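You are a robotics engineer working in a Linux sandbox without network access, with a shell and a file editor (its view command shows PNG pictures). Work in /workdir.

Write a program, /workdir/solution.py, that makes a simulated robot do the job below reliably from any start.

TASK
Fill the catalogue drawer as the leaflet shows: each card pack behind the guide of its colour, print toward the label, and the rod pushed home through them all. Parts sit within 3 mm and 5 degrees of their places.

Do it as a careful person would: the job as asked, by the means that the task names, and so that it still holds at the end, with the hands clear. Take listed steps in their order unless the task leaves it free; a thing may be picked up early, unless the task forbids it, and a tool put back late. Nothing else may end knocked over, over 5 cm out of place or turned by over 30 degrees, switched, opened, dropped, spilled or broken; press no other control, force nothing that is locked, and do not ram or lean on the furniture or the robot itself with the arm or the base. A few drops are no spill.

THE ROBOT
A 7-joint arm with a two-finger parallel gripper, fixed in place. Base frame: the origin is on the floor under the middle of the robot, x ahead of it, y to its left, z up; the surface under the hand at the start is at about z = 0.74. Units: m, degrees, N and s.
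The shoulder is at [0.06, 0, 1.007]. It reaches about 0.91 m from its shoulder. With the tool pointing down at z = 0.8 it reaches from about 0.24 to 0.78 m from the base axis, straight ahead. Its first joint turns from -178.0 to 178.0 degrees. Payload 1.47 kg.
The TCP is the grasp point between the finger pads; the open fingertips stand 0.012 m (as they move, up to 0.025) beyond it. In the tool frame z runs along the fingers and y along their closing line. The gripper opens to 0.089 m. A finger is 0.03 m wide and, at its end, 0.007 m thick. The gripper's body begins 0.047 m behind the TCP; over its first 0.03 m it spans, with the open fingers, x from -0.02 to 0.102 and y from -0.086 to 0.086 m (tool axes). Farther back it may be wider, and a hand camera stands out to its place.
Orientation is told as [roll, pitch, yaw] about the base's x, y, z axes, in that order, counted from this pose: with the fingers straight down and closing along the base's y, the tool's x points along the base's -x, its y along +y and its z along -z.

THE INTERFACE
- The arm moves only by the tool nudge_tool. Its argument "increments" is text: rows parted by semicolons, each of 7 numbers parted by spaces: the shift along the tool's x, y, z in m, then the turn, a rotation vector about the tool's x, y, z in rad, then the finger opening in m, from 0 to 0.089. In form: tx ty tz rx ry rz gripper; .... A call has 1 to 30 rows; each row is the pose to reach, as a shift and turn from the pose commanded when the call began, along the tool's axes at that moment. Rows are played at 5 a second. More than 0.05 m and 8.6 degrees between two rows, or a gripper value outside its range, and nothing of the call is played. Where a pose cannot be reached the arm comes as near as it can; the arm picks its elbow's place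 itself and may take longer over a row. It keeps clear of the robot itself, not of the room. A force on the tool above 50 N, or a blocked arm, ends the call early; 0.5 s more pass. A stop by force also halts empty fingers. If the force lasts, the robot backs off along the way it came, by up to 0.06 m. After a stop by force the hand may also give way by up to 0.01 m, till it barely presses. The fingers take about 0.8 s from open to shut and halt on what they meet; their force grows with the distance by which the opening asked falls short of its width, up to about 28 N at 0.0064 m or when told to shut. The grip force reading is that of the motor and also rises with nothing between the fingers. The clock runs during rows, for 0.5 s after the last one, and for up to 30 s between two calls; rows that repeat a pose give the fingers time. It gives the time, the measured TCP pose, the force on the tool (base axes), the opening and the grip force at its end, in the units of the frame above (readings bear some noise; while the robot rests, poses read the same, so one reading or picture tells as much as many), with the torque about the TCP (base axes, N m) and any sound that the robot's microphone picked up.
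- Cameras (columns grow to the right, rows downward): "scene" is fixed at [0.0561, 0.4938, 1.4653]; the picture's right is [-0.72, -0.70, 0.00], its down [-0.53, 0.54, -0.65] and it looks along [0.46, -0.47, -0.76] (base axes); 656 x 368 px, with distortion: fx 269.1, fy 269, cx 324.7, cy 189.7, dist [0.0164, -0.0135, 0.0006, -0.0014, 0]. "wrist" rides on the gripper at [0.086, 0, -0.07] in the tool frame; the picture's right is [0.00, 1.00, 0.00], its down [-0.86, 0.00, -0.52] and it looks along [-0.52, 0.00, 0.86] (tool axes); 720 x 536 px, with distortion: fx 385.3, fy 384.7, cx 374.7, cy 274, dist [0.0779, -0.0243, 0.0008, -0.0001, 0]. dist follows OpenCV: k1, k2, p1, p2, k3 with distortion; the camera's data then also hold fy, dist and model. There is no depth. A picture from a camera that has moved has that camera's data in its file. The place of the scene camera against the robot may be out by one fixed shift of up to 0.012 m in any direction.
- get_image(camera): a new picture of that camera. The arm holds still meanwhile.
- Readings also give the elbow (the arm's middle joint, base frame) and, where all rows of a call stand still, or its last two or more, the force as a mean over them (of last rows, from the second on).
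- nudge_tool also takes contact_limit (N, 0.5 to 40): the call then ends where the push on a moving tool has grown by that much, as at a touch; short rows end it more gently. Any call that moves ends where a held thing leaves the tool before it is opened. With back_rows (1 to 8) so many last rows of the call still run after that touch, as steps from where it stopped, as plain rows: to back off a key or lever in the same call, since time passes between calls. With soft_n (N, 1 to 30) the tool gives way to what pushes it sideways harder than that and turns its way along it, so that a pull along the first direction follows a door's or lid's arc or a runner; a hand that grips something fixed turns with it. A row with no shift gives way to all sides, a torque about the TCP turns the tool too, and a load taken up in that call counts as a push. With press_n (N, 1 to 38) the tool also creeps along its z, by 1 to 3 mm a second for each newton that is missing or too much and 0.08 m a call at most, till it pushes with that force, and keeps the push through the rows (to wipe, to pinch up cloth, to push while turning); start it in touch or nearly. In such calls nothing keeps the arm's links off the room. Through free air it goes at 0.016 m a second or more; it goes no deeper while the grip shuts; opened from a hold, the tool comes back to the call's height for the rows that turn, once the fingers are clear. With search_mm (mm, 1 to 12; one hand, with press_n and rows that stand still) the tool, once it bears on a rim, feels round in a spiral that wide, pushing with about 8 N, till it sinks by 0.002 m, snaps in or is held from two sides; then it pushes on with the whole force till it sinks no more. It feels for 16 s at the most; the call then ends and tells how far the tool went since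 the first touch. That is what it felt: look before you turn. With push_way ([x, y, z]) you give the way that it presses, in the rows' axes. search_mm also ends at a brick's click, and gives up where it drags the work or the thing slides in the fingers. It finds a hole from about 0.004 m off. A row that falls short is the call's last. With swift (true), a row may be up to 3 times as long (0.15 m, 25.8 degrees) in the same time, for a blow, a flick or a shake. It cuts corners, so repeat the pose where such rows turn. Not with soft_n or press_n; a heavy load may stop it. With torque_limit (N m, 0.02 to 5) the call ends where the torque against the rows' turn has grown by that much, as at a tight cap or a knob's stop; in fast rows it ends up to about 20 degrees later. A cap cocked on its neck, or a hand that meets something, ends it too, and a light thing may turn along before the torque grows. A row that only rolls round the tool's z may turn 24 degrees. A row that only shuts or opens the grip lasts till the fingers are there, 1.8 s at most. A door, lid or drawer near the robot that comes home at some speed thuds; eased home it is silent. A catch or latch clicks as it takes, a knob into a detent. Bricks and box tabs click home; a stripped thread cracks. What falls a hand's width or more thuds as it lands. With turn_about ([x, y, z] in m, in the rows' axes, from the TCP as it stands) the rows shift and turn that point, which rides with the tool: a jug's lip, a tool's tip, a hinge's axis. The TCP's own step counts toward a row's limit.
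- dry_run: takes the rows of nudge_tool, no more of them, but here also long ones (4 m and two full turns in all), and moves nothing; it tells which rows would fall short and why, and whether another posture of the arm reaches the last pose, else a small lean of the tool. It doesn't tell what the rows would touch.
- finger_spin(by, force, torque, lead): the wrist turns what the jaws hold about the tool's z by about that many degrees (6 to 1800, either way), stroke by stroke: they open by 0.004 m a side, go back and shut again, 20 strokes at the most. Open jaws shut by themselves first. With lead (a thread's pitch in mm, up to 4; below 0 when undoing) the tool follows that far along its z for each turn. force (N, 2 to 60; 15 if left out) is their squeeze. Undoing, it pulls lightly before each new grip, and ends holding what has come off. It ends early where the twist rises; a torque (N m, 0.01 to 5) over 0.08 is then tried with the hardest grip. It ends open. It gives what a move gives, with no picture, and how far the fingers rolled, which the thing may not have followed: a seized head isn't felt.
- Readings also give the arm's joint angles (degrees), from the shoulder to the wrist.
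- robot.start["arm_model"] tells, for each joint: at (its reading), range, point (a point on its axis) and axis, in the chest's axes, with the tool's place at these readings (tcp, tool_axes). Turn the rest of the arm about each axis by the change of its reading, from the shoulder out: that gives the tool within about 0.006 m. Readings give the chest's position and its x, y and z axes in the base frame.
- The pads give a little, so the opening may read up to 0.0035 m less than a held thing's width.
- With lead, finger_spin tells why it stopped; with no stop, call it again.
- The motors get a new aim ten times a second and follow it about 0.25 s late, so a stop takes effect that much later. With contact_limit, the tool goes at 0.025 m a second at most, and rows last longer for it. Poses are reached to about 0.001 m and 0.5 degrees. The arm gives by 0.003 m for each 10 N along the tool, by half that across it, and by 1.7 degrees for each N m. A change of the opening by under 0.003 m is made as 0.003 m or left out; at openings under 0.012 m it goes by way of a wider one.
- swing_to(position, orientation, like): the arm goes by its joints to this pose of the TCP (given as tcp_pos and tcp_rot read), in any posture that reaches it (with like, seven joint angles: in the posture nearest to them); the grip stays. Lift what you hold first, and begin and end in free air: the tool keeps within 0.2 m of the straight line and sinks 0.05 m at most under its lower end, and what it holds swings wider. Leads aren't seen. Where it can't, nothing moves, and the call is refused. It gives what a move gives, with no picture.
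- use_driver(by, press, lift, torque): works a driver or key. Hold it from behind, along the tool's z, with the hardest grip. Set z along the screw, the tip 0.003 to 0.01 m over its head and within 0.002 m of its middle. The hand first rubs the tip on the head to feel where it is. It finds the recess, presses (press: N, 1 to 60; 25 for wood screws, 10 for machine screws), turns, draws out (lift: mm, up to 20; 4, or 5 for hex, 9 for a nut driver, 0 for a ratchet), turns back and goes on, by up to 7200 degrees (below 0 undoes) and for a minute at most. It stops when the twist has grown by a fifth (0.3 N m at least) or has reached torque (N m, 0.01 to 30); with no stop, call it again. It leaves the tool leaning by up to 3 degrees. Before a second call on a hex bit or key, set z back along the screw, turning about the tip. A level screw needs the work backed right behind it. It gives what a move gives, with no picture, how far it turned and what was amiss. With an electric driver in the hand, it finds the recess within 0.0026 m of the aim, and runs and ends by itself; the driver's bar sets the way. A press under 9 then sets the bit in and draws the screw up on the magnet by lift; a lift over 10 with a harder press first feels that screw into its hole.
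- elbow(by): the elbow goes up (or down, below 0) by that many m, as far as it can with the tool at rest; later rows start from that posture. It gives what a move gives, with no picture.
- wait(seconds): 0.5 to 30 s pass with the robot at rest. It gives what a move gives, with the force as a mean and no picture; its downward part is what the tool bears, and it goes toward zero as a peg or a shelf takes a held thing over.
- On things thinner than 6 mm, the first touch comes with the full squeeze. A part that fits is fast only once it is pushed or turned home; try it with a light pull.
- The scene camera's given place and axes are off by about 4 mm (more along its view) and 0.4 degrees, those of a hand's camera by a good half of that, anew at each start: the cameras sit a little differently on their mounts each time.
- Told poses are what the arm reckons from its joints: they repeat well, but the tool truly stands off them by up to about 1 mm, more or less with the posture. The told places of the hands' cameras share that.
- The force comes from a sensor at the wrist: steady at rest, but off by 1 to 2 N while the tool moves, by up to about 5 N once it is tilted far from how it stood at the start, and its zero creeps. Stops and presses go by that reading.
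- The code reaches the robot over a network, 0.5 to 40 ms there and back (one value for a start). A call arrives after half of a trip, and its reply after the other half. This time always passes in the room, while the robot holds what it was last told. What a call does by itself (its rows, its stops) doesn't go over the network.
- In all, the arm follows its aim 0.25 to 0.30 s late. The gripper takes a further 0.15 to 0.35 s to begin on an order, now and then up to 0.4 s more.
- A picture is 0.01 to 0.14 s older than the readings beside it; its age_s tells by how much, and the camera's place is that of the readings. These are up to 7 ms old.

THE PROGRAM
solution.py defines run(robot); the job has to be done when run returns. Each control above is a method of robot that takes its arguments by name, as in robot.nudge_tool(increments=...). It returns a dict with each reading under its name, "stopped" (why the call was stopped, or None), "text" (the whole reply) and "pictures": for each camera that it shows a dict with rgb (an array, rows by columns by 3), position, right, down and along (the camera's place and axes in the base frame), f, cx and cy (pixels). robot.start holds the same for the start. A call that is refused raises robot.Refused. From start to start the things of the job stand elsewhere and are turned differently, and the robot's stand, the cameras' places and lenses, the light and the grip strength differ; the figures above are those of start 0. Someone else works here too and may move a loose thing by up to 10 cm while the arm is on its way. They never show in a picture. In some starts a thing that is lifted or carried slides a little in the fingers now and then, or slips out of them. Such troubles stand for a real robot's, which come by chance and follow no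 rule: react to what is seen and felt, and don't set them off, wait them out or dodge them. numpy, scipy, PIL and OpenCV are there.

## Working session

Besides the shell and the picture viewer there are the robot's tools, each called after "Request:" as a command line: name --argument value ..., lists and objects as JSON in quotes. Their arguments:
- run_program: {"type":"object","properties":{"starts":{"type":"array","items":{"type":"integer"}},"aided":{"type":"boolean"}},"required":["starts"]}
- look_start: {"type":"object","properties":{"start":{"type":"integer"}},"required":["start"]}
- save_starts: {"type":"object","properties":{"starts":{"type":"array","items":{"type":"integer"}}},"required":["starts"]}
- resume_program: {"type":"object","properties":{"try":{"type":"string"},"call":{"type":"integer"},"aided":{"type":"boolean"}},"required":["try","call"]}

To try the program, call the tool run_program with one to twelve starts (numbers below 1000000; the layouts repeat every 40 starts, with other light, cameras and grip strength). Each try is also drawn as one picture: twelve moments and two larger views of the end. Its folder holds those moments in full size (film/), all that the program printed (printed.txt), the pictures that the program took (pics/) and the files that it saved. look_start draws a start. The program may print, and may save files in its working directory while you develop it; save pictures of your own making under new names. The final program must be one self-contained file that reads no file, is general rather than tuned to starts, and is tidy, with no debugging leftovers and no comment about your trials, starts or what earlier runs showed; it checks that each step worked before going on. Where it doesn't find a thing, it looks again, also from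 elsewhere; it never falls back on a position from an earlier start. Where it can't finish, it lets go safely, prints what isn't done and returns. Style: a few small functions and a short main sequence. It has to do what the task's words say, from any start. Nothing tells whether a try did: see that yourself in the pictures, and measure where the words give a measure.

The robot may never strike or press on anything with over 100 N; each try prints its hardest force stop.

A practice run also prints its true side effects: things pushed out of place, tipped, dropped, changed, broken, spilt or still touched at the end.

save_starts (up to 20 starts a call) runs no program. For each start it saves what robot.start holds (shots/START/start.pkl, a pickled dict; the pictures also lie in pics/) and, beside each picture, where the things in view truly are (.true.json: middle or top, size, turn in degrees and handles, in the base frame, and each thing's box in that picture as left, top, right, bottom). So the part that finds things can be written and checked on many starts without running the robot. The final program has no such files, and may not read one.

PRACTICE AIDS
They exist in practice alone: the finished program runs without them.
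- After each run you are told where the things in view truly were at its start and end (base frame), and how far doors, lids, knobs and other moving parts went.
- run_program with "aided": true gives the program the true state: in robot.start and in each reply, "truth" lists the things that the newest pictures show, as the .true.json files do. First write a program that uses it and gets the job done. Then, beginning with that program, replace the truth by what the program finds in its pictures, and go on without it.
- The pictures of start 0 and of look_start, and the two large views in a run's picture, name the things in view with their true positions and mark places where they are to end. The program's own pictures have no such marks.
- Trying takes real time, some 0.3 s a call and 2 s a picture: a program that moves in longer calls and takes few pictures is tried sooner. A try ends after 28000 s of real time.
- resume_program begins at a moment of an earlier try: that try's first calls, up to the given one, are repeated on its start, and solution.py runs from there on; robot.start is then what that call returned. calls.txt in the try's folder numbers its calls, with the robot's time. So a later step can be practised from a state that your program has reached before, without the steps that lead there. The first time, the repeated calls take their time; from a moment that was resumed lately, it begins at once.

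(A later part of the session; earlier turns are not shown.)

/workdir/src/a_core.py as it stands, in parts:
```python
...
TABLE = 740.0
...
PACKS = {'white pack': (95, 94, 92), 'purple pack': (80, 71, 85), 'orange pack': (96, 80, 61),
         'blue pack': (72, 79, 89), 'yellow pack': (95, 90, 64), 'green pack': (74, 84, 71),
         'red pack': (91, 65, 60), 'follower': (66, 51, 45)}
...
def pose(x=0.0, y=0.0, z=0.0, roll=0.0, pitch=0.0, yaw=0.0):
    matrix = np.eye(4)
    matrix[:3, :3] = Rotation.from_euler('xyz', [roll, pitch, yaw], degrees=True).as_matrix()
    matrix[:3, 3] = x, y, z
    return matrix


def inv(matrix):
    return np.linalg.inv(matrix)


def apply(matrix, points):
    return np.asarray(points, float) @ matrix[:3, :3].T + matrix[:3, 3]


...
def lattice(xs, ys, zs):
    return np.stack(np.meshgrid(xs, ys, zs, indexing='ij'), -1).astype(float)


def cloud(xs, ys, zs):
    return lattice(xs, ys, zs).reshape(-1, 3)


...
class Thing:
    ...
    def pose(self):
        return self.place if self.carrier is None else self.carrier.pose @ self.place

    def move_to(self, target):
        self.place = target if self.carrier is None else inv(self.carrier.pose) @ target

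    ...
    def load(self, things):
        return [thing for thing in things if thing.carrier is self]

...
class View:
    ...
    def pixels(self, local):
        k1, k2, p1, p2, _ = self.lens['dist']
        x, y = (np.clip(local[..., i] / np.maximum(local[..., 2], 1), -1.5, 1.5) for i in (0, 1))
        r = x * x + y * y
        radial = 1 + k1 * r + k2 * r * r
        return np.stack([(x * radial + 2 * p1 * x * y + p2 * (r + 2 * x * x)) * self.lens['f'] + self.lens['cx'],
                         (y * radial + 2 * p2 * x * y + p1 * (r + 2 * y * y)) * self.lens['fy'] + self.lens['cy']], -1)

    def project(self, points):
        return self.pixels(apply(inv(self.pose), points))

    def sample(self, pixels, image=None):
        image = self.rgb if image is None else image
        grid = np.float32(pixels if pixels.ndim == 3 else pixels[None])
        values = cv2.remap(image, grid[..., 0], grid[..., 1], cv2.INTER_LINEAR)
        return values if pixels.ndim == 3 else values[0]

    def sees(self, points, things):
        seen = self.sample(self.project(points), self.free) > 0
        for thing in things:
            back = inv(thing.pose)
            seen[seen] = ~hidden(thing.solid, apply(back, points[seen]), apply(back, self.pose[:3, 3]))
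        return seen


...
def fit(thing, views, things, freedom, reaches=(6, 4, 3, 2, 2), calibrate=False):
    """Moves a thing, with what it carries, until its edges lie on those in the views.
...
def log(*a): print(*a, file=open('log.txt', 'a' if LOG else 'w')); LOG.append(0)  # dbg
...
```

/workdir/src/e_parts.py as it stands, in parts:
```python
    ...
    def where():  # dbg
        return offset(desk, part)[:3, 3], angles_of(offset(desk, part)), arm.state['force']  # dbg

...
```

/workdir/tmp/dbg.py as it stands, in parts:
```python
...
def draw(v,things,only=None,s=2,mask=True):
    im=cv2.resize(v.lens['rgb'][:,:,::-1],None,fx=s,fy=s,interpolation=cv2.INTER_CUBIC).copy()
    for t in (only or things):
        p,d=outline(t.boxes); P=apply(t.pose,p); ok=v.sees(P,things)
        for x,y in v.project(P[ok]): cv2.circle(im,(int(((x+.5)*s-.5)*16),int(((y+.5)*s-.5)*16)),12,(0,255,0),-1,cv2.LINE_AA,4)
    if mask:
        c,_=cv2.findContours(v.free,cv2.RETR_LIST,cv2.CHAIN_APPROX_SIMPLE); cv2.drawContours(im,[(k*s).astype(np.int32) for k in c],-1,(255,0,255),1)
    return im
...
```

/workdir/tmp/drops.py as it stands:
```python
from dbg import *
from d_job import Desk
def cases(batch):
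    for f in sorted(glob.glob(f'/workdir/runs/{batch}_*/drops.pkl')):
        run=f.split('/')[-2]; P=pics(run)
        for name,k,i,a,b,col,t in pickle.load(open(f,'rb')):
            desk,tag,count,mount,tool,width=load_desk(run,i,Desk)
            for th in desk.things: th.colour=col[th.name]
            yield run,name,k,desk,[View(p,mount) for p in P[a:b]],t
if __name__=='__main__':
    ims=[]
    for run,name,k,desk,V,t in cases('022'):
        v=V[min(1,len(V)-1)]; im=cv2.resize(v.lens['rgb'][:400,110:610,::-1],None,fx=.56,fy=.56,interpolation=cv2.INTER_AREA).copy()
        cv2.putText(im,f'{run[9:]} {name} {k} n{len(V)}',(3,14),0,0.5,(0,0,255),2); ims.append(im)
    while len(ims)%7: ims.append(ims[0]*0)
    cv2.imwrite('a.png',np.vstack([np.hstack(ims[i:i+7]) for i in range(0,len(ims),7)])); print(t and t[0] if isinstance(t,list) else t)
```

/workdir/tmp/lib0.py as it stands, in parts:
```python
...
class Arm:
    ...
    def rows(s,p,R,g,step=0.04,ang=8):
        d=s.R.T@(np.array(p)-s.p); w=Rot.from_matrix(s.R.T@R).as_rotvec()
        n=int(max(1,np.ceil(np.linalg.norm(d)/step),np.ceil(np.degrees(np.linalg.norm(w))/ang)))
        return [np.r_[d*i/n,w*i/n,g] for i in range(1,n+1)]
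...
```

```bash
cd /workdir/runs; for d in 01[6-9]_start* 02[01]_start*; do n=$(grep -c "gripped" $d/log.txt 2>/dev/null); echo "$d picks=$n $(grep -B12 DROPPED $d/log.txt 2>/dev/null | grep -E 'grip \[|DROPPED' | cut -c1-100 | tr '\n' '|')"; done; cat ../tmp/lay.py | head -60
```

```text
016_start0 picks= 
017_start44 picks= 
017_start46 picks= 
017_start51 picks= 
017_start53 picks= 
017_start69 picks= 
017_start78 picks= 
018_start106 picks=1 
018_start109 picks=4 
018_start118 picks=6 DROPPED stopped in row 4: the held thing left the tool; the commanded pose is now the measured one [|
018_start119 picks=15 DROPPED stopped in row 10: the held thing left the tool; the commanded pose is now the measured one |
018_start82 picks=2 
018_start84 picks=15 
018_start86 picks=9 DROPPED stopped in row 8: the held thing left the tool; the commanded pose is now the measured one [|
018_start91 picks=0 
018_start96 picks=3 
018_start98 picks=11 
019_start119 picks=0 
020_start122 picks=3 white pack grip [ 0.  0. 64.] [180.   0.  90.] lift 16 t 221.1|DROPPED stopped in row 7:  [508.8 298.6 951. ] 235.5 chest axes: [[|
020_start126 picks=0 
020_start131 picks=0 
020_start134 picks=16 
020_start136 picks=0 
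020_start138 picks=0 
020_start146 picks=15 
020_start149 picks=16 
020_start158 picks=9 blue pack grip [ 0. 44. 64.] [180. -20.  90.] lift 20 t 327.9|DROPPED stopped in row 4:  [767.7 292.7 864.1] 342.0 chest axes: [[|
020_start159 picks=16 
021_start118 picks=15 
021_start119 picks=16 
021_start122 picks=6 purple pack grip [  0. -20.  49.] [180. -20.  90.] lift 52 t 241.0|DROPPED stopped in row 4:  [655.4 401.8 949.2] 257.4 chest axes: [[|
021_start126 picks=16 
021_start131 picks=16 
021_start136 picks=5 
021_start138 picks=16 
021_start158 picks=12 blue guide grip [ 0.  0. 47.] [180.   0.  90.] lift 0 t 307.9|DROPPED stopped in row 15: [682.6   5.6 948.7] 325.0 chest axes: [[|
021_start69 picks=13 
021_start86 picks=16 
import sys; sys.path.insert(0,'/workdir/tmp')
from dbg import *
import a_core,b_find,c_arm,d_job,e_parts,f_rod,g_room
from g_room import *
RL=pickle.load(open('/workdir/tmp/RL.pkl','rb'))
class R: pass
def mk(s,k=None):
    r=R(); r.start=pickle.load(open(f'/workdir/shots/{s}/start.pkl','rb')); arm=Arm(r); desk=Desk(); desk.things.append(desk.leaflet)
    T=truth(s); N=dict(zip(NAMES,T)); desk.drawer.move_to(tpose(N['drawer']))
    groups=[['guide '+c for c in TABS],['pack '+c for c in ('yellow','orange','white','green')],['follower']+['pack '+c for c in ('blue','red','purple')]]
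    for st,g in zip(desk.stands,groups):
        st.move_to(pose(*np.mean([N[n]['centre'][:2] for n in g],0)*1e3,TABLE,yaw=N[g[0]]['yaw']))
        for p,n in zip(st.load(desk.things),g):
            p.name=' '.join(n.split()[::-1]); p.move_to(tpose(N[n],TABLE+6))
            if 'guide' in n: m=TABS[n.split()[1]]; p.boxes=GUIDE+[(-1,1,m-22.5,m+22.5,75,94)]
            if n=='follower': p.boxes=FOLLOWER
    if s in RL and k is None: rest,L=RL[s]
    else:
        rng=np.random.default_rng(s+100*(k or 0))
        for _ in range(200):
            a,b=rng.choice([x for x in RL if x!=37],2); off=lambda q: pose(*(desk.drawer.pose-tpose(truth(q)[0]))[:3,3])
            rest,L=off(a)@RL[a][0],off(b)@RL[b][1]; desk.rest.move_to(rest); desk.leaflet.move_to(L)
            pts=np.vstack([apply(rest,cloud(range(-272,21,10),(-20,20),(10,))),apply(L,cloud(range(-210,211,10),(0,30,60),(10,)))])
            if not any(t.meets(pts,15) for t in [desk.drawer]+desk.stands): break
    desk.rest.move_to(rest); desk.leaflet.move_to(L)
    return arm,desk
if __name__=='__main__':
    import time
    out=[]
    def fake(arm,desk,thing,goal):
        ok=[(held.name) for held,opening,grip in handles(desk,thing) if clear(thing.pose @ grip, opening, desk.things, held) and arm.reaches(*(raised(place @ grip, z) for z in (0, 130) for place in (thing.pose, goal)))]
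        e=inv(thing.pose)@goal; out.append((thing.name[:6],*np.round(e[:2,3]).astype(int).tolist(),round(yaw_of(e)),len(ok))); thing.move_to(goal)
    g_room.drag=fake
    for s in map(int,sys.argv[1:]) if sys.argv[1:] else range(40):
        arm,desk=mk(s); t=time.time(); out.clear()
        try: make_room(arm,desk); pr=plan_rod(arm,desk)
        except Failed as f: pr=str(f)
        t=time.time()-t; bad=[]; lifts=[0]; leans=set()
        for n in ['follower']+[f'{c} {k}' for c in TABS for k in ('guide','pack')]:
            p=desk.part(n); g=plan_grip(arm,desk,p)
            if g is None: bad.append(n)
            else:
                leans.add(round(np.degrees(np.arccos(-g[0][2,2]))))
                if 'pack' in n: lifts.append(g[1])
            p.carrier,p.place=desk.drawer,place_of(n)
        print(s,*out,pr,round(t,1),bad or '','lean',max(leans),'lift',max(lifts),flush=True)
```

```bash
cd /workdir/tmp; python drops.py; cat data.py
```

```text
{'name': 'catalogue drawer', 'centre': [0.557, 0.019, 0.787], 'size': [0.289, 0.156, 0.094], 'yaw': -109.0, 'tilt': 0, 'foot_top_z': [0.74, 0.834]}
import glob,json,cv2,numpy as np
def pic(f):
    j=json.load(open(f[:-3]+'json')); j['rgb']=cv2.imread(f)[:,:,::-1].copy(); return j
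def pics(run): return [pic(f) for f in sorted(glob.glob(f'/workdir/runs/{run}/pics/*_wrist.png'))]
def truth(s): return json.load(open(f'/workdir/shots/{s}/pics/000_scene.true.json'))['things']
NAMES=['drawer']+[k+' '+c for c in ['red','green','yellow','blue','orange','purple','white'] for k in ('guide','pack')]+['follower']
S12=[3,4,7,8,11,13,16,18,26,29,37,38]
def proj(j,X):
    R=np.array([j['right'],j['down'],j['along']]); K=np.array([[j['f'],0,j['cx']],[0,j['fy'],j['cy']],[0,0,1]])
    return cv2.projectPoints((np.array(X,float).reshape(-1,3)-j['position'])@R.T,np.zeros(3),np.zeros(3),K,np.array(j['dist'],float))[0][:,0]
```

View /workdir/tmp/a.png

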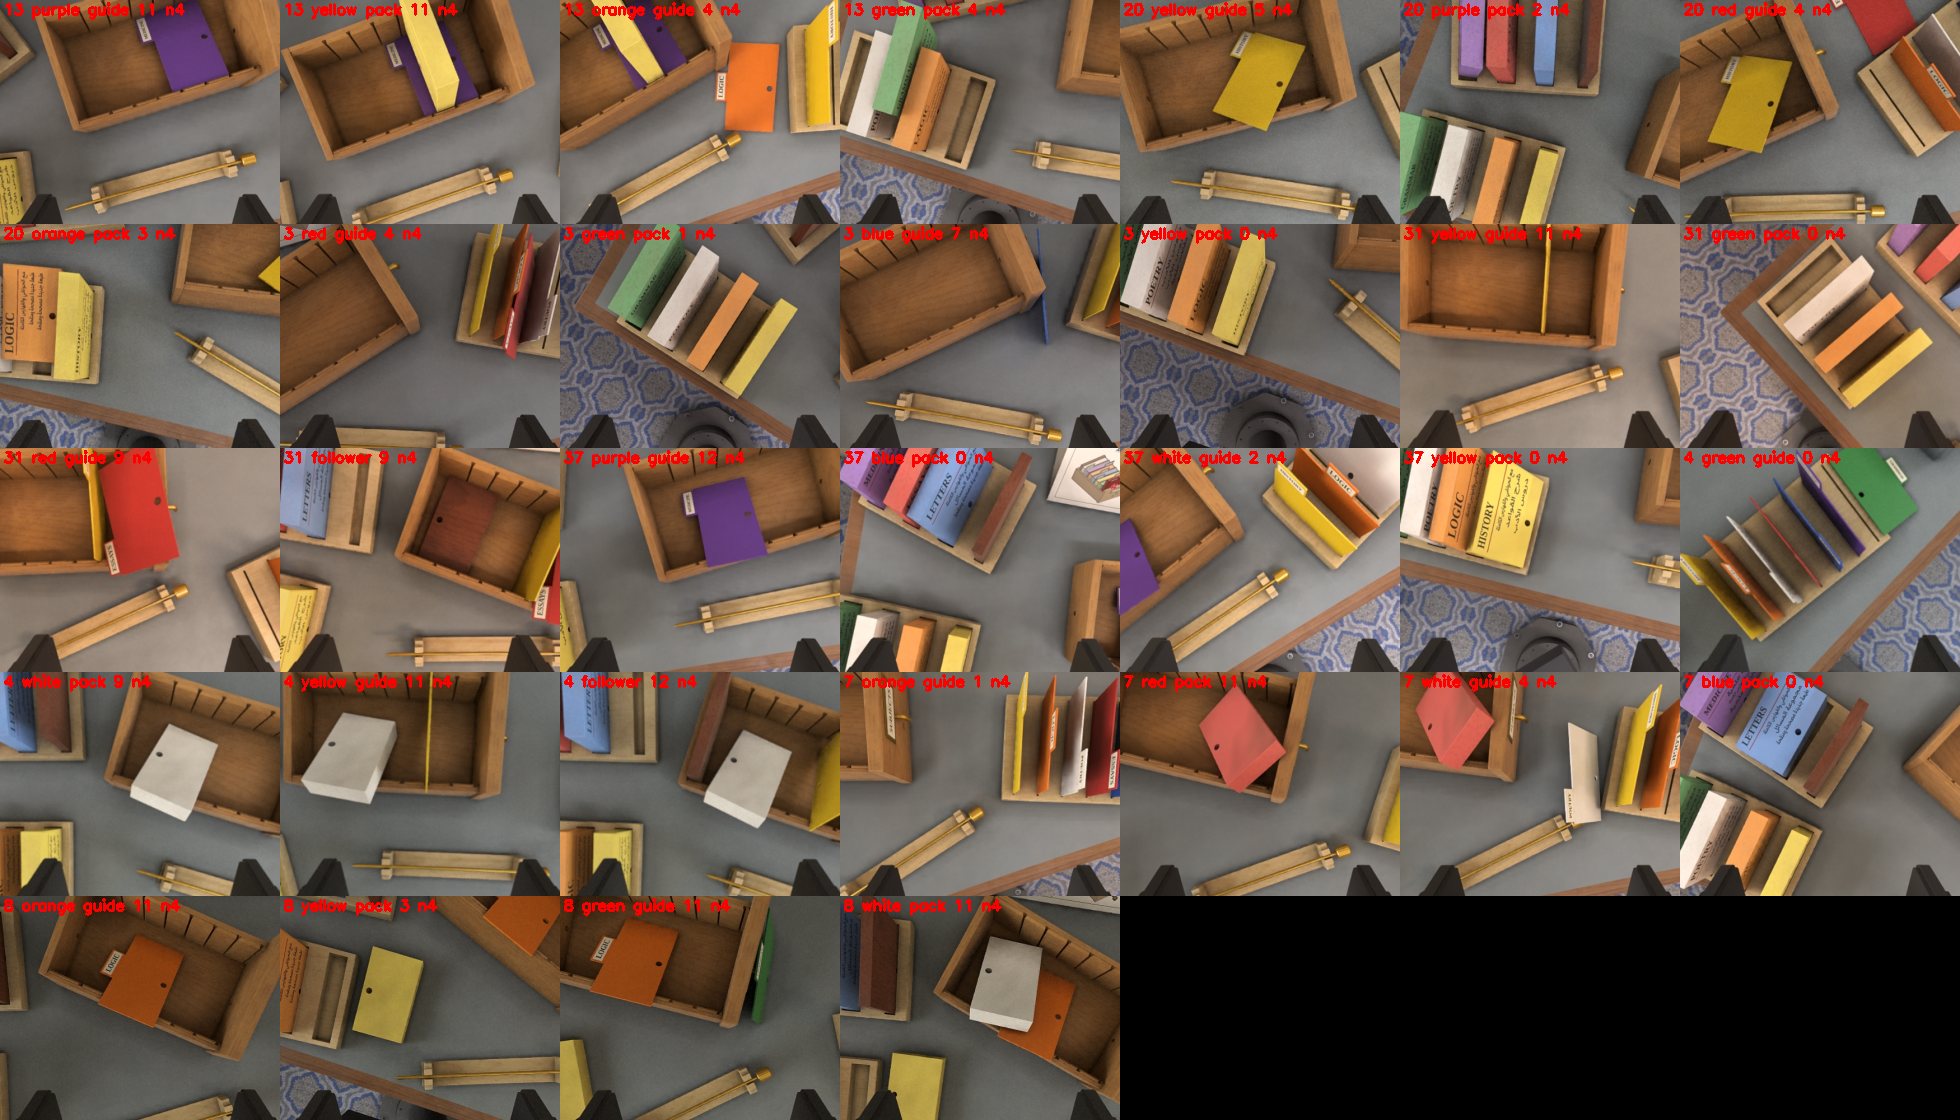

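```bash
cd /workdir; rm src/bb_locate.py; cat > tmp/loc.py <<'E'
from b_find import *

HALF_TURNS = [pose(), pose(yaw=180), pose(roll=180), pose(pitch=180)]
LIT = {'purple': (62, 49, 69), 'orange': (89, 63, 38), 'yellow': (88, 79, 38), 'red': (82, 47, 44),
       'green': (50, 70, 50), 'blue': (42, 55, 78), 'white': (88, 84, 80)}
RAYS = lattice(np.arange(-200, 200) / 200, np.arange(-150, 150) / 200, 1)[:, :, 0]


def middle_of(part):
    return pose(z=part.boxes[0][5] / 2)


def ranges(boxes, eye, rays):
    """How far along each ray from the eye the boxes begin."""
    boxes, rays = np.asarray(boxes, float), rays[..., None, :] + 1e-9
    low, high = (boxes[:, ::2] + 0.05 - eye) / rays, (boxes[:, 1::2] - 0.05 - eye) / rays
    enter, leave = np.minimum(low, high).max(-1), np.maximum(low, high).min(-1)
    return np.where((enter < leave) & (leave > 0), enter, np.inf).min(-1)


def scene(view, things):
    rays = RAYS[::2, ::2]
    frames = [inv(thing.pose) @ view.pose for thing in things]
    depths = [(TABLE - view.pose[2, 3]) / np.minimum(rays @ view.pose[2, :3], -0.01)] + \
        [ranges(thing.solid, frame[:3, 3], rays @ frame[:3, :3].T) for thing, frame in zip(things, frames)]
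    return [np.kron(a, np.ones((2, 2), int)) for a in (np.min(depths, 0), np.argmin(depths, 0))]


def likeness(view, colour):
    shade = np.log((view.sample(view.pixels(100 * RAYS)) + 0.05) / (colour + 0.05))
    light = shade.mean(2)
    return np.exp(-shade.var(2) / 0.035 ** 2 / 2 - (light / 0.5) ** 4)


def likely_poses(part, views, maps, around, N=3000):
    half = np.ptp(np.reshape(part.boxes[0], (3, 2)), axis=1) / 2
    steps = [(np.arange(n) + 0.5 - n / 2) * 2 * h / n for h in half for n in [int(h / 6) + 1]]
    faces = [cloud(*(0 if i == axis else steps[i] for i in range(3))) for axis in range(3)]

    def votes(number, points):
        like, depth = maps[number]
        cells = np.clip(points[..., :2] / points[..., 2:] * 200 + (200.5, 150.5), 0, (399, 299)).astype(int)
        cells = cells[..., 0], cells[..., 1]
        return like[cells] * (points[..., 2] < depth[cells] + 3)

    def score(turns, places):
        total, turns = 0, turns.as_matrix()
        for number, view in enumerate(views):
            axes, middles = view.pose[:3, :3].T @ turns, apply(inv(view.pose), places)
            for axis, face in enumerate(faces):
                facing = (axes[..., axis] * middles).sum(1)
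                centres = middles - axes[..., axis] * half[axis] * np.sign(facing)[:, None]
                total = total + votes(number, face @ axes.transpose(0, 2, 1) + centres[:, None]).mean(1) * \
                    np.abs(facing) / np.linalg.norm(middles, axis=1) * (half[0] / half[axis])
        return total / len(views)

    random = np.random.default_rng(0)
    places = (*around[:2], TABLE) + random.uniform((-200, -200, 0), (200, 200, 130), (200000, 3))
    weights = np.maximum(np.mean([votes(n, apply(inv(view.pose), places)) for n, view in enumerate(views)], 0), 0.02) ** 3
    places, turns = random.choice(places, N, p=weights / weights.sum()), Rotation.random(N, random)
    scores = score(turns, places)
    for spread, count in zip(np.geomspace(25, 0.7, 200), np.geomspace(N, 30, 200)):
        keep = np.argsort(-scores)[:int(count)]
        turns, places, scores = turns[keep], places[keep], scores[keep]
        noise = spread * random.normal(size=(len(keep), 6)) * (random.random((len(keep), 6)) < 0.6)
        trial = turns * Rotation.from_rotvec(1.5 * noise[:, 3:], degrees=True), places + turns.apply(noise[:, :3])
        gain = score(*trial) - scores
        if (gain > 0).any():
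            turns[gain > 0], places[gain > 0], scores[gain > 0] = trial[0][gain > 0], trial[1][gain > 0], (scores + gain)[gain > 0]
    poses = []
    for turn, place, s in zip(turns, places, scores):
        frame = pose(*place, *turn.as_euler('xyz', degrees=True))
        if all(np.abs(np.abs(apply(inv(other) @ frame, np.diag(half))) - np.diag(half)).max() > 4 for other, _ in poses):
            poses.append((frame, s))
    return [(frame @ inv(middle_of(part)), s) for frame, s in poses[:6]]


def colour_for(part, things):
    if 'guide' not in part.name:
        return part.colour
    packs = [t for t in things if t.name in PACKS]
    return np.array(LIT[part.name.split()[0]]) * np.mean([t.colour / PACKS[t.name] for t in packs], 0)


def evidence(view, part, things):
    depth, ids = scene(view, things)
    like = 2 * likeness(view, colour_for(part, things)) - 1
    twins = [n + 1 for n, t in enumerate(things) if t.name.split()[0] == part.name.split()[0]]
    like = np.where(np.isin(ids, twins), np.minimum(like, 0), like)
    return like * view.sample(view.pixels(100 * RAYS), view.free), depth
E
cat > tmp/t25.py <<'E'
from drops import *
from loc import *
import time,multiprocessing as mp,os
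cv2.setNumThreads(1)
SEL=list(map(int,sys.argv[1:]))
GT=pickle.load(open('gt.pkl','rb')) if os.path.exists('gt.pkl') else {}
def all_cases():
    for n,(run,name,k,desk,V,t) in enumerate(cases('022')): yield n,run,name,k,desk,V,t
def work(run):
    out=[]; known={}
    for n,r,name,k,desk,V,t in all_cases():
        if r!=run: continue
        for nm,p in known.items(): desk.part(nm).move_to(p)
        if n in GT: known[name]=GT[n]
        if SEL and n not in SEL: continue
        part=desk.part(name); t0=time.time(); around=part.pose[:3,3].copy()
        others=[x for x in desk.things if x is not part]
        maps=[evidence(v,part,others) for v in V]; t2=time.time()
        L=likely_poses(part,V,maps,around); t1=time.time(); res=[]
        for p,s in L:
            for h in HALF_TURNS if 'guide' in name else HALF_TURNS[:1]:
                part.move_to(p@middle_of(part)@h@inv(middle_of(part)))
                q=fit(part,V,desk.things,(6,6,6,5,5,5),reaches=(10,6,4,3,2)); res.append((q+0.3*s,q,s,part.pose))
        _,q,s,p=max(res,key=lambda r:r[0]); part.move_to(p); known.setdefault(name,p)
        c=apply(p,(0,0,47 if 'guide' in name else part.boxes[0][5]/2)); err=min(np.linalg.norm(np.array(x['centre'])*1e3-c) for x in t)
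        print(n,run[9:],name,'q %.2f s %.2f err %.1f'%(q,s,err),'n',len(L),np.round([x[1] for x in L],2),'t %.0f %.0f %.0f'%(t2-t0,t1-t2,time.time()-t1),flush=True)
        v=V[1]; im=draw(v,desk.things,[part],s=1,mask=False); u=v.project(c).astype(int).clip(140,(720-140,536-140))
        im=im[u[1]-140:u[1]+140,u[0]-140:u[0]+140].copy(); cv2.putText(im,f'{n} {name} {q:.2f}',(3,14),0,0.5,(0,0,255),2); out.append((n,im,p,q,err))
    return out
if __name__=='__main__':
    runs=sorted({c[1] for c in all_cases()})
    with mp.Pool(2) as pool: R=sorted(sum(pool.map(work,runs,1),[]),key=lambda r:r[0])
    for n,im,p,q,err in R:
        if q>0.6 and err<3.5 and n not in GT: GT[n]=p
    pickle.dump(GT,open('gt.pkl','wb')); ims=[r[1] for r in R]; print('good',sum(r[4]<4 for r in R),'of',len(R),'bad',[r[0] for r in R if r[4]>=4],'gt',len(GT))
    while len(ims)%7: ims.append(ims[0]*0)
    cv2.imwrite('a.png',np.vstack([np.hstack(ims[i:i+7]) for i in range(0,len(ims),7)]))
E
cd tmp; export OMP_NUM_THREADS=1 OPENBLAS_NUM_THREADS=1; time python t25.py | sort -n
```

```text
0 13 purple guide q 0.79 s 0.80 err 0.5 n 4 [0.8  0.8  0.8  0.79] t 1 3 1
good 22 of 32 bad [8, 10, 12, 13, 17, 18, 22, 24, 26, 28] gt 21
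1 13 yellow pack q 0.96 s 0.32 err 0.6 n 3 [0.32 0.31 0.31] t 1 3 0
2 13 orange guide q 0.94 s 0.26 err 0.9 n 4 [0.26 0.26 0.26 0.25] t 1 3 1
3 13 green pack q 0.82 s 0.22 err 0.9 n 5 [0.23 0.23 0.22 0.22 0.22] t 1 3 0
4 20 yellow guide q 0.84 s 0.67 err 1.2 n 5 [0.67 0.67 0.67 0.67 0.66] t 1 2 2
5 20 purple pack q 0.95 s 0.42 err 0.9 n 6 [0.43 0.42 0.42 0.42 0.42 0.42] t 1 3 0
6 20 red guide q 0.93 s 0.70 err 1.0 n 2 [0.7 0.7] t 1 3 1
7 20 orange pack q 0.80 s 0.42 err 0.5 n 6 [0.43 0.42 0.42 0.42 0.42 0.42] t 1 3 0
8 3 red guide q 0.65 s 0.03 err 14.7 n 6 [0.03 0.02 0.02 0.02 0.02 0.02] t 1 3 2
9 3 green pack q 0.98 s 0.36 err 1.1 n 2 [0.36 0.36] t 1 3 0
10 3 blue guide q 0.42 s 0.00 err 104.4 n 6 [0. 0. 0. 0. 0. 0.] t 1 3 2
11 3 yellow pack q 0.90 s 0.37 err 0.8 n 4 [0.37 0.37 0.36 0.36] t 1 3 0
12 31 yellow guide q 0.35 s 0.00 err 110.2 n 6 [0. 0. 0. 0. 0. 0.] t 1 3 1
13 31 green pack q 0.33 s 0.00 err 277.1 n 6 [0. 0. 0. 0. 0. 0.] t 1 4 0
14 31 red guide q 0.82 s 0.51 err 0.4 n 4 [0.52 0.52 0.51 0.51] t 1 3 1
15 31 follower q 0.77 s 0.56 err 1.9 n 5 [0.56 0.56 0.56 0.56 0.55] t 1 3 0
16 37 purple guide q 0.77 s 0.76 err 1.3 n 2 [0.76 0.76] t 1 3 1
17 37 blue pack q 0.68 s 0.65 err 13.5 n 6 [0.65 0.65 0.65 0.64 0.64 0.64] t 1 3 1
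18 37 white guide q 0.85 s 0.39 err 19.1 n 6 [0.39 0.39 0.39 0.39 0.39 0.39] t 1 3 2
19 37 yellow pack q 0.65 s 0.79 err 1.3 n 6 [0.79 0.79 0.78 0.78 0.78 0.78] t 1 3 1
20 4 green guide q 0.87 s 0.37 err 1.2 n 4 [0.37 0.37 0.37 0.36] t 1 3 2
21 4 white pack q 0.93 s 0.69 err 1.1 n 6 [0.69 0.69 0.69 0.69 0.69 0.69] t 1 3 1
22 4 yellow guide q 0.70 s 0.10 err 18.6 n 6 [0.1  0.07 0.05 0.03 0.02 0.02] t 1 3 2
23 4 follower q 0.79 s 0.18 err 3.8 n 6 [0.18 0.18 0.18 0.18 0.18 0.18] t 1 3 0
24 7 orange guide q 0.34 s 0.01 err 63.2 n 6 [0.01 0.01 0.01 0.   0.   0.  ] t 1 3 2
25 7 red pack q 0.93 s 0.69 err 0.5 n 2 [0.69 0.68] t 1 3 0
26 7 white guide q 0.43 s 0.40 err 19.3 n 6 [0.4  0.39 0.39 0.39 0.39 0.39] t 1 3 2
27 7 blue pack q 0.85 s 0.80 err 0.9 n 3 [0.81 0.8  0.79] t 1 3 0
28 8 orange guide q 0.63 s 0.10 err 29.2 n 6 [0.1 0.1 0.1 0.1 0.1 0.1] t 1 3 2
29 8 yellow pack q 0.92 s 0.70 err 0.8 n 6 [0.7  0.69 0.69 0.69 0.69 0.69] t 1 3 1
30 8 green guide q 0.88 s 0.09 err 0.7 n 4 [0.09 0.09 0.09 0.09] t 1 2 1
31 8 white pack q 0.98 s 0.47 err 1.0 n 6 [0.47 0.47 0.47 0.47 0.47 0.47] t 1 3 0
real	1m36.617s
user	3m5.512s
sys	0m1.483s
```

```bash
cd /workdir/tmp; cat > t26.py <<'E'
from drops import *
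from loc import *
GT=pickle.load(open('gt.pkl','rb'))
sel=list(map(int,sys.argv[1:])); rows=[]; known={}
for n,(run,name,k,desk,V,t) in enumerate(cases('022')):
    for (r,nm),p in known.items():
        if r==run: desk.part(nm).move_to(p)
    if n in GT: known[run,name]=GT[n]
    if n in sel:
        part=desk.part(name); others=[x for x in desk.things if x is not part]; row=[]
        print(n,name,colour_for(part,others),part.colour)
        for v in V:
            L=evidence(v,part,others)[0].T; a=np.uint8(255*v.sample(v.pixels(100*RAYS))**2).transpose(1,0,2)[:,:,::-1]
            u=apply(inv(v.pose),(*part.pose[:2,3],TABLE+40)); x,y=np.clip(u[:2]/u[2]*200+(200,150),100,(300,200)).astype(int)
            row+=[cv2.resize(i[y-100:y+100,x-100:x+100],(240,240)) for i in (a,cv2.cvtColor(np.uint8(np.clip((L+1)*127,0,255)),cv2.COLOR_GRAY2BGR))]
        row=np.hstack(row).copy(); cv2.putText(row,f'{n} {name}',(3,14),0,0.5,(0,0,255),2); rows.append(row)
cv2.imwrite('a.png',np.vstack(rows))
E
python t26.py 8 10 12 17 18 22 24 26 28
```

```text
8 red guide [0.8  0.45 0.42] [0.62 0.37 0.35]
10 blue guide [0.41 0.52 0.74] [0.38 0.42 0.55]
12 yellow guide [0.94 0.81 0.38] [0.84 0.7  0.31]
17 blue pack [0.75 0.8  0.9 ] [0.75 0.8  0.9 ]
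18 white guide [0.92 0.86 0.81] [0.74 0.68 0.64]
22 yellow guide [0.85 0.76 0.36] [0.78 0.7  0.34]
24 orange guide [0.9  0.63 0.37] [0.76 0.54 0.35]
26 white guide [0.89 0.83 0.78] [0.72 0.65 0.6 ]
28 orange guide [0.79 0.56 0.33] [0.63 0.46 0.32]
```

View /workdir/tmp/a.png

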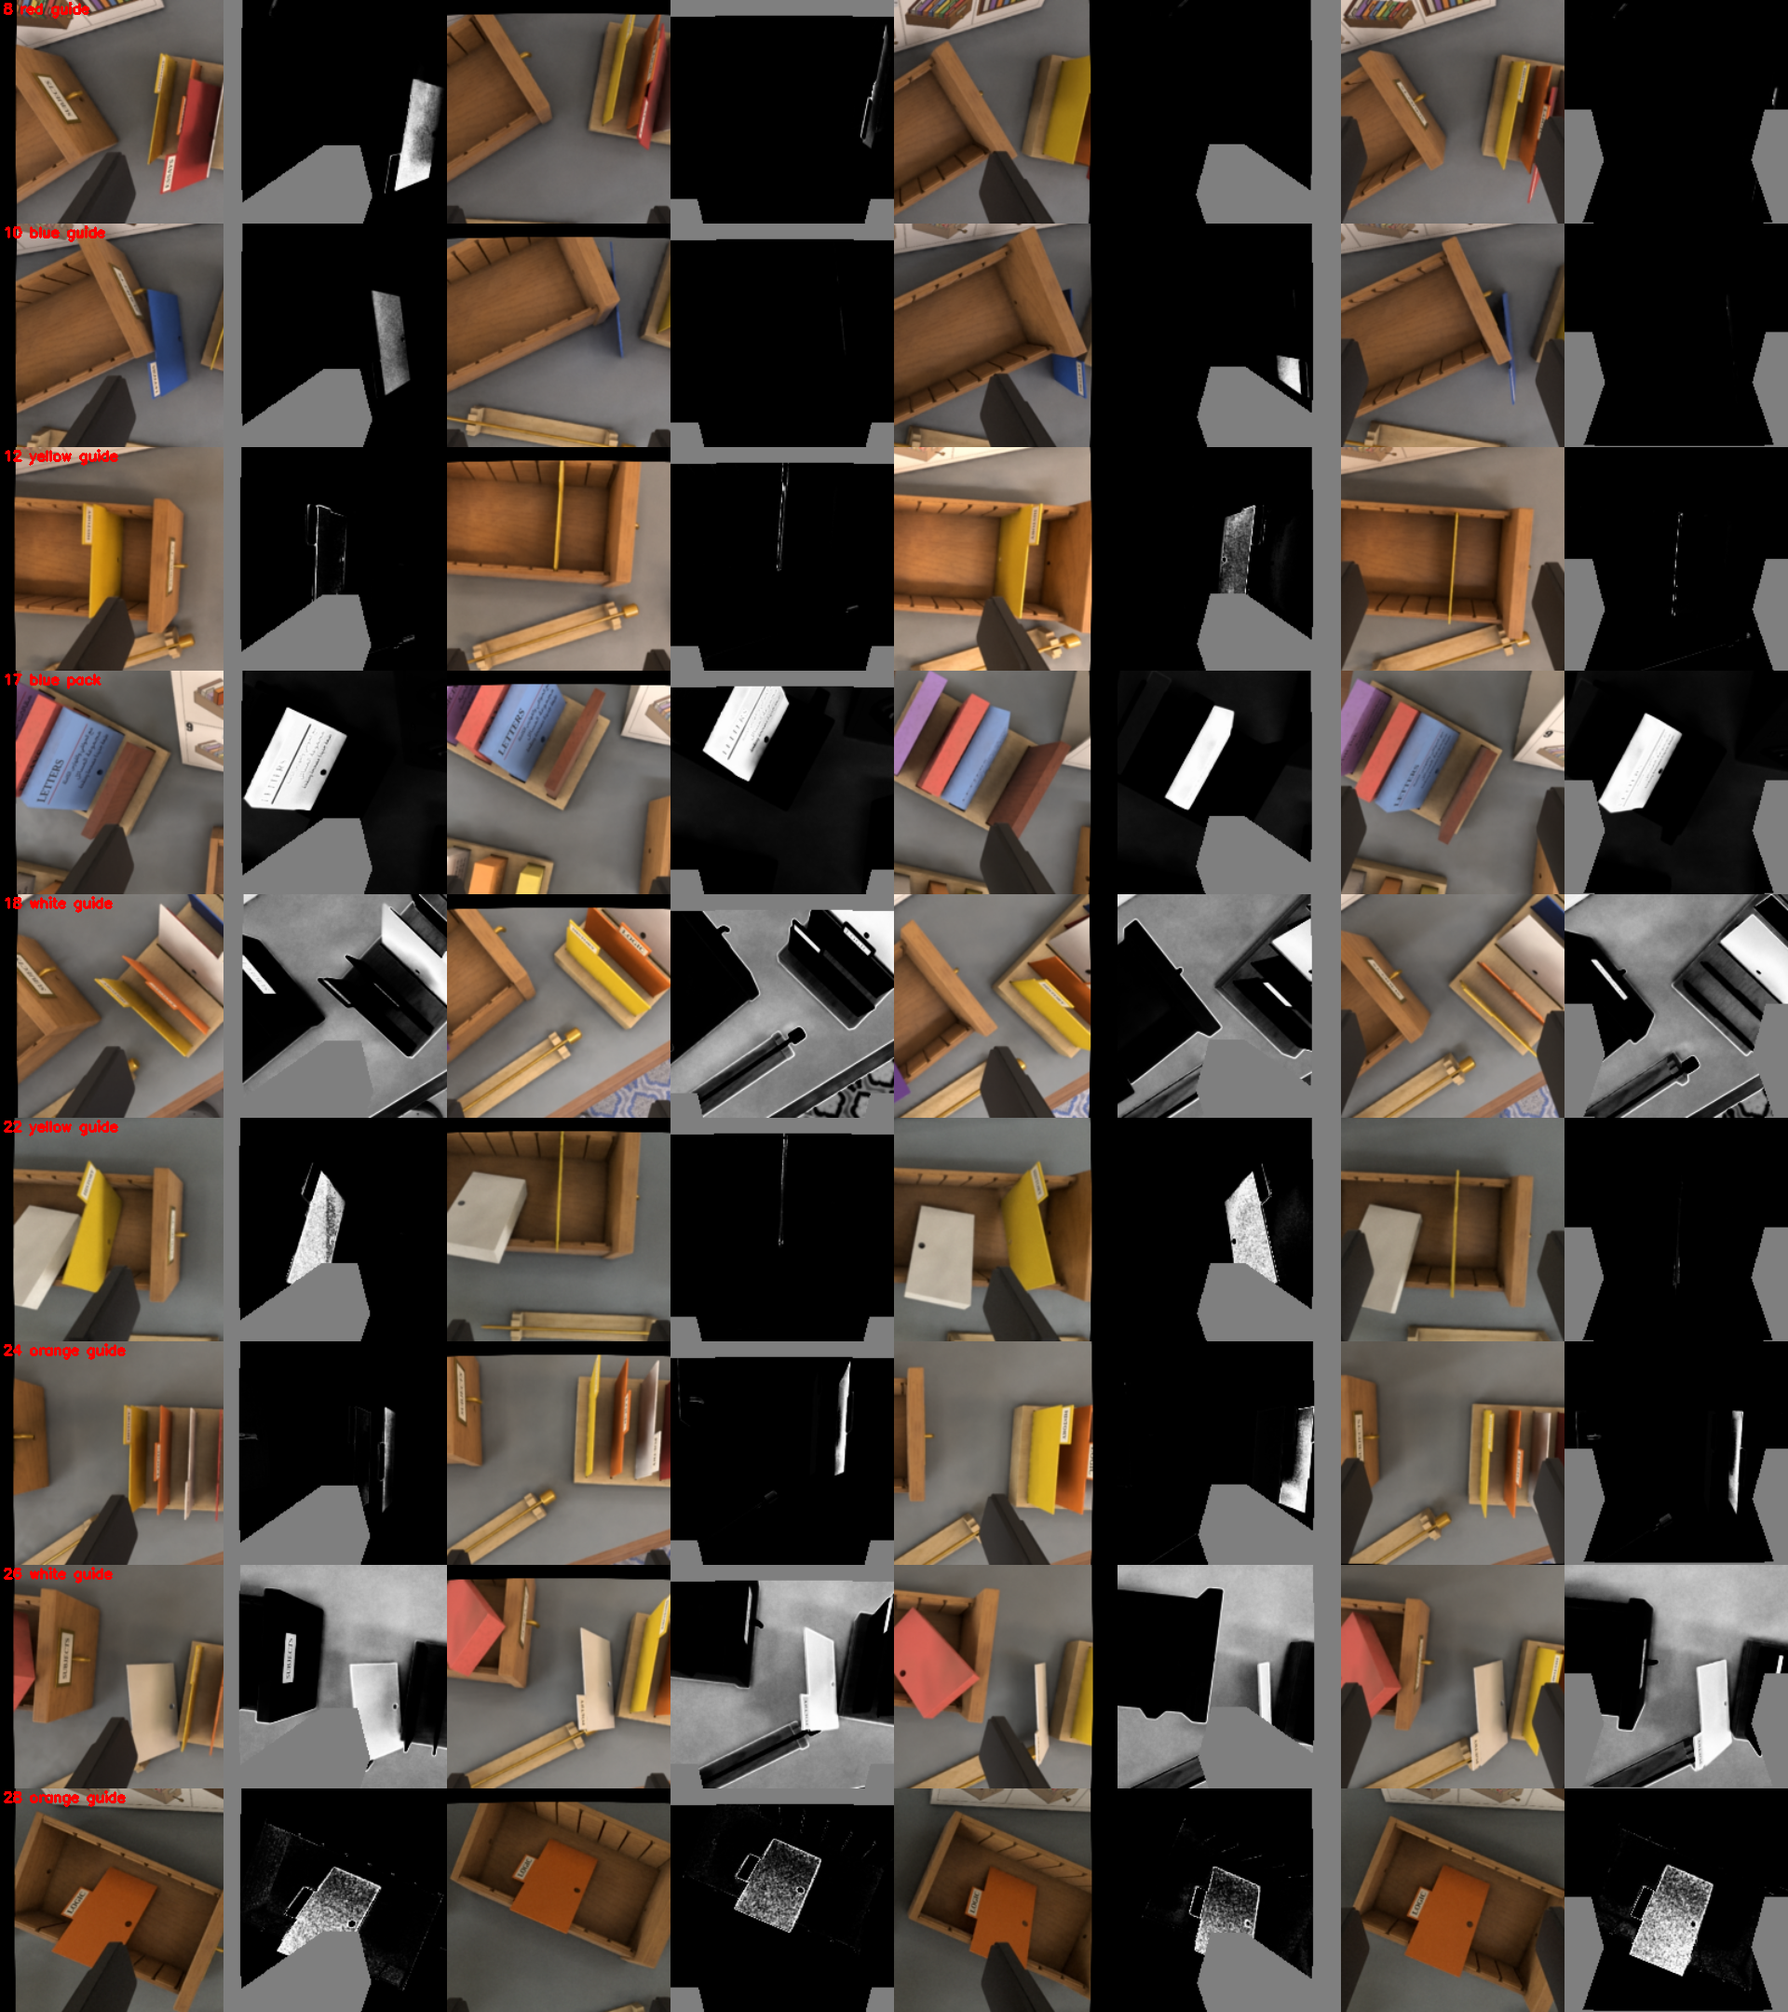

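```bash
cd /workdir/tmp; cat > t27.py <<'E'
from drops import *
from loc import *
GT=pickle.load(open('gt.pkl','rb')); rows=[]
def chroma(c): c=np.log(c+0.05); return c-c.mean(-1,keepdims=True), c.mean(-1)
for n,(run,name,k,desk,V,t) in enumerate(cases('022')):
    packs=[x for x in desk.things if x.name in PACKS]; cast=np.mean([x.colour/PACKS[x.name] for x in packs],0)*100
    part=desk.part(name)
    if n in GT:
        part.move_to(GT[n]); h=part.boxes[0][1]+0.2
        for side in (1,-1):
            P=apply(part.pose,cloud(side*h,range(-56,57,4),range(6,70,4))); S=np.vstack([v.sample(v.project(P))[v.sees(P,desk.things)] for v in V])/cast
            if len(S)>60:
                ref=part.colour/cast; t0,l0=chroma(ref); p,l=chroma(S); a=p@t0/(t0@t0); hue=np.cross(t0/np.linalg.norm(t0),p).sum(1)/3**.5
                rows.append(f'{name:13s} n{n:2d} up {side*part.pose[2,0]:5.2f} med {np.round(np.median(S,0)*100)} ref {np.round(ref*100)} |t| {np.linalg.norm(t0):.2f} sat {np.percentile(a,[10,50,90])} hue {np.percentile(hue,[10,50,90])} light {np.percentile(l-l0,[10,50,90])}')
    if n%4==0:
        v=V[1]; d,ids=scene(v,[x for x in desk.things if x is not part]); im=v.sample(v.pixels(100*RAYS)); ok=v.sample(v.pixels(100*RAYS),v.free)>0
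        rows.append(f'~table {np.round(np.median(im[ok&(ids==0)],0)/cast*100)} drawer {np.round(np.median(im[ok&(ids==1)],0)/cast*100)} cast {cast}')
print('\n'.join(sorted(rows)))
E
python t27.py 2>/dev/null
```

```text
blue pack     n27 up  1.00 med [66. 73. 83.] ref [74. 80. 90.] |t| 0.14 sat [1.02 1.15 1.23] hue [-0.01 -0.    0.  ] light [-0.2  -0.09 -0.02]
follower      n15 up  1.00 med [61. 45. 38.] ref [68. 52. 44.] |t| 0.28 sat [0.88 1.05 1.21] hue [-0.01 -0.    0.01] light [-0.24 -0.12 -0.05]
green guide   n20 up  0.96 med [58. 76. 59.] ref [39. 51. 39.] |t| 0.20 sat [0.81 1.05 1.17] hue [0.01 0.01 0.02] light [0.29 0.36 0.43]
green guide   n30 up  0.37 med [49. 62. 47.] ref [38. 50. 37.] |t| 0.22 sat [0.75 0.95 1.21] hue [-0.02 -0.01  0.01] light [0.11 0.21 0.24]
green pack    n 3 up  0.00 med [54. 60. 49.] ref [74. 84. 71.] |t| 0.11 sat [1.02 1.16 1.27] hue [-0.23 -0.03 -0.  ] light [-0.63 -0.31 -0.17]
green pack    n 3 up -0.00 med [57. 62. 52.] ref [74. 84. 71.] |t| 0.11 sat [0.76 1.04 1.15] hue [-0.06 -0.01  0.  ] light [-0.58 -0.27  0.  ]
green pack    n 9 up  0.01 med [48. 55. 46.] ref [74. 85. 72.] |t| 0.12 sat [0.77 0.97 1.12] hue [-0.04 -0.01  0.01] light [-0.59 -0.4  -0.19]
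green pack    n 9 up -0.01 med [61. 70. 58.] ref [74. 85. 72.] |t| 0.12 sat [0.96 1.05 1.14] hue [-0.02 -0.    0.01] light [-0.32 -0.19 -0.16]
orange guide  n 2 up  1.00 med [91. 65. 42.] ref [74. 53. 35.] |t| 0.48 sat [0.98 1.04 1.12] hue [-0.    0.01  0.03] light [0.15 0.18 0.21]
orange pack   n 7 up  1.00 med [88. 72. 53.] ref [96. 79. 59.] |t| 0.32 sat [0.94 1.06 1.12] hue [-0.01  0.    0.01] light [-0.18 -0.09 -0.04]
purple guide  n 0 up  0.94 med [59. 46. 66.] ref [52. 42. 56.] |t| 0.19 sat [1.17 1.24 1.31] hue [-0.02 -0.02 -0.  ] light [-0.01  0.13  0.21]
purple guide  n16 up  0.91 med [60. 47. 69.] ref [57. 49. 58.] |t| 0.12 sat [1.93 1.99 2.1 ] hue [-0.07 -0.06 -0.05] light [-0.02  0.06  0.14]
purple pack   n 5 up  0.40 med [70. 62. 75.] ref [81. 72. 86.] |t| 0.12 sat [0.75 1.05 1.15] hue [-0.01 -0.    0.02] light [-0.2  -0.14 -0.11]
red guide     n 6 up  1.00 med [82. 47. 45.] ref [62. 38. 35.] |t| 0.39 sat [1.06 1.1  1.19] hue [-0.02 -0.01 -0.  ] light [0.13 0.22 0.26]
red guide     n14 up  0.92 med [80. 46. 42.] ref [69. 40. 36.] |t| 0.45 sat [0.97 1.04 1.1 ] hue [-0.03 -0.02 -0.  ] light [0.07 0.14 0.23]
red pack      n25 up  0.81 med [89. 62. 59.] ref [92. 66. 61.] |t| 0.29 sat [0.96 1.02 1.06] hue [-0.01 -0.01  0.  ] light [-0.07 -0.04 -0.  ]
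white pack    n21 up  0.84 med [88. 85. 82.] ref [96. 95. 92.] |t| 0.03 sat [1.39 1.55 1.77] hue [-0. -0. -0.] light [-0.14 -0.1  -0.06]
white pack    n31 up  0.87 med [81. 79. 75.] ref [96. 95. 94.] |t| 0.02 sat [2.46 2.7  3.75] hue [-0.01 -0.    0.  ] light [-0.27 -0.18 -0.1 ]
yellow guide  n 4 up  0.92 med [87. 78. 37.] ref [79. 70. 33.] |t| 0.60 sat [0.95 1.   1.05] hue [-0.01 -0.    0.  ] light [0.03 0.09 0.15]
yellow pack   n 1 up  0.00 med [91. 85. 60.] ref [95. 91. 65.] |t| 0.27 sat [0.93 1.08 1.13] hue [-0.02 -0.01 -0.01] light [-0.11 -0.06 -0.04]
yellow pack   n 1 up -0.00 med [73. 67. 49.] ref [95. 91. 65.] |t| 0.27 sat [0.59 1.06 1.31] hue [-0.05 -0.03 -0.02] light [-0.42 -0.26 -0.2 ]
yellow pack   n11 up  0.00 med [88. 83. 58.] ref [98. 93. 66.] |t| 0.29 sat [1.01 1.08 1.17] hue [-0.01 -0.    0.  ] light [-0.26 -0.11 -0.05]
yellow pack   n11 up -0.00 med [54. 47. 29.] ref [98. 93. 66.] |t| 0.29 sat [1.15 1.43 1.62] hue [-0.05 -0.04 -0.02] light [-0.82 -0.64 -0.35]
yellow pack   n19 up  0.82 med [95. 89. 63.] ref [96. 91. 64.] |t| 0.29 sat [0.91 1.01 1.09] hue [-0.01 -0.01  0.  ] light [-0.1  -0.01  0.  ]
yellow pack   n29 up  1.00 med [90. 85. 58.] ref [97. 92. 65.] |t| 0.29 sat [1.06 1.11 1.14] hue [-0.01 -0.    0.  ] light [-0.11 -0.09 -0.05]
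~table [63. 62. 61.] drawer [67. 54. 36.] cast [0.89 0.88 0.86]
~table [63. 62. 62.] drawer [60. 49. 44.] cast [1.05 1.04 1.03]
~table [63. 63. 62.] drawer [64. 53. 45.] cast [1.04 1.03 1.02]
~table [65. 64. 64.] drawer [65. 54. 41.] cast [0.97 0.95 0.95]
~table [67. 66. 66.] drawer [72. 59. 45.] cast [1.01 0.99 0.98]
~table [67. 67. 66.] drawer [69. 57. 40.] cast [1.   0.99 0.99]
~table [69. 70. 70.] drawer [67. 56. 41.] cast [0.97 0.97 0.96]
~table [70. 69. 67.] drawer [66. 53. 39.] cast [1.07 1.03 1.  ]
```

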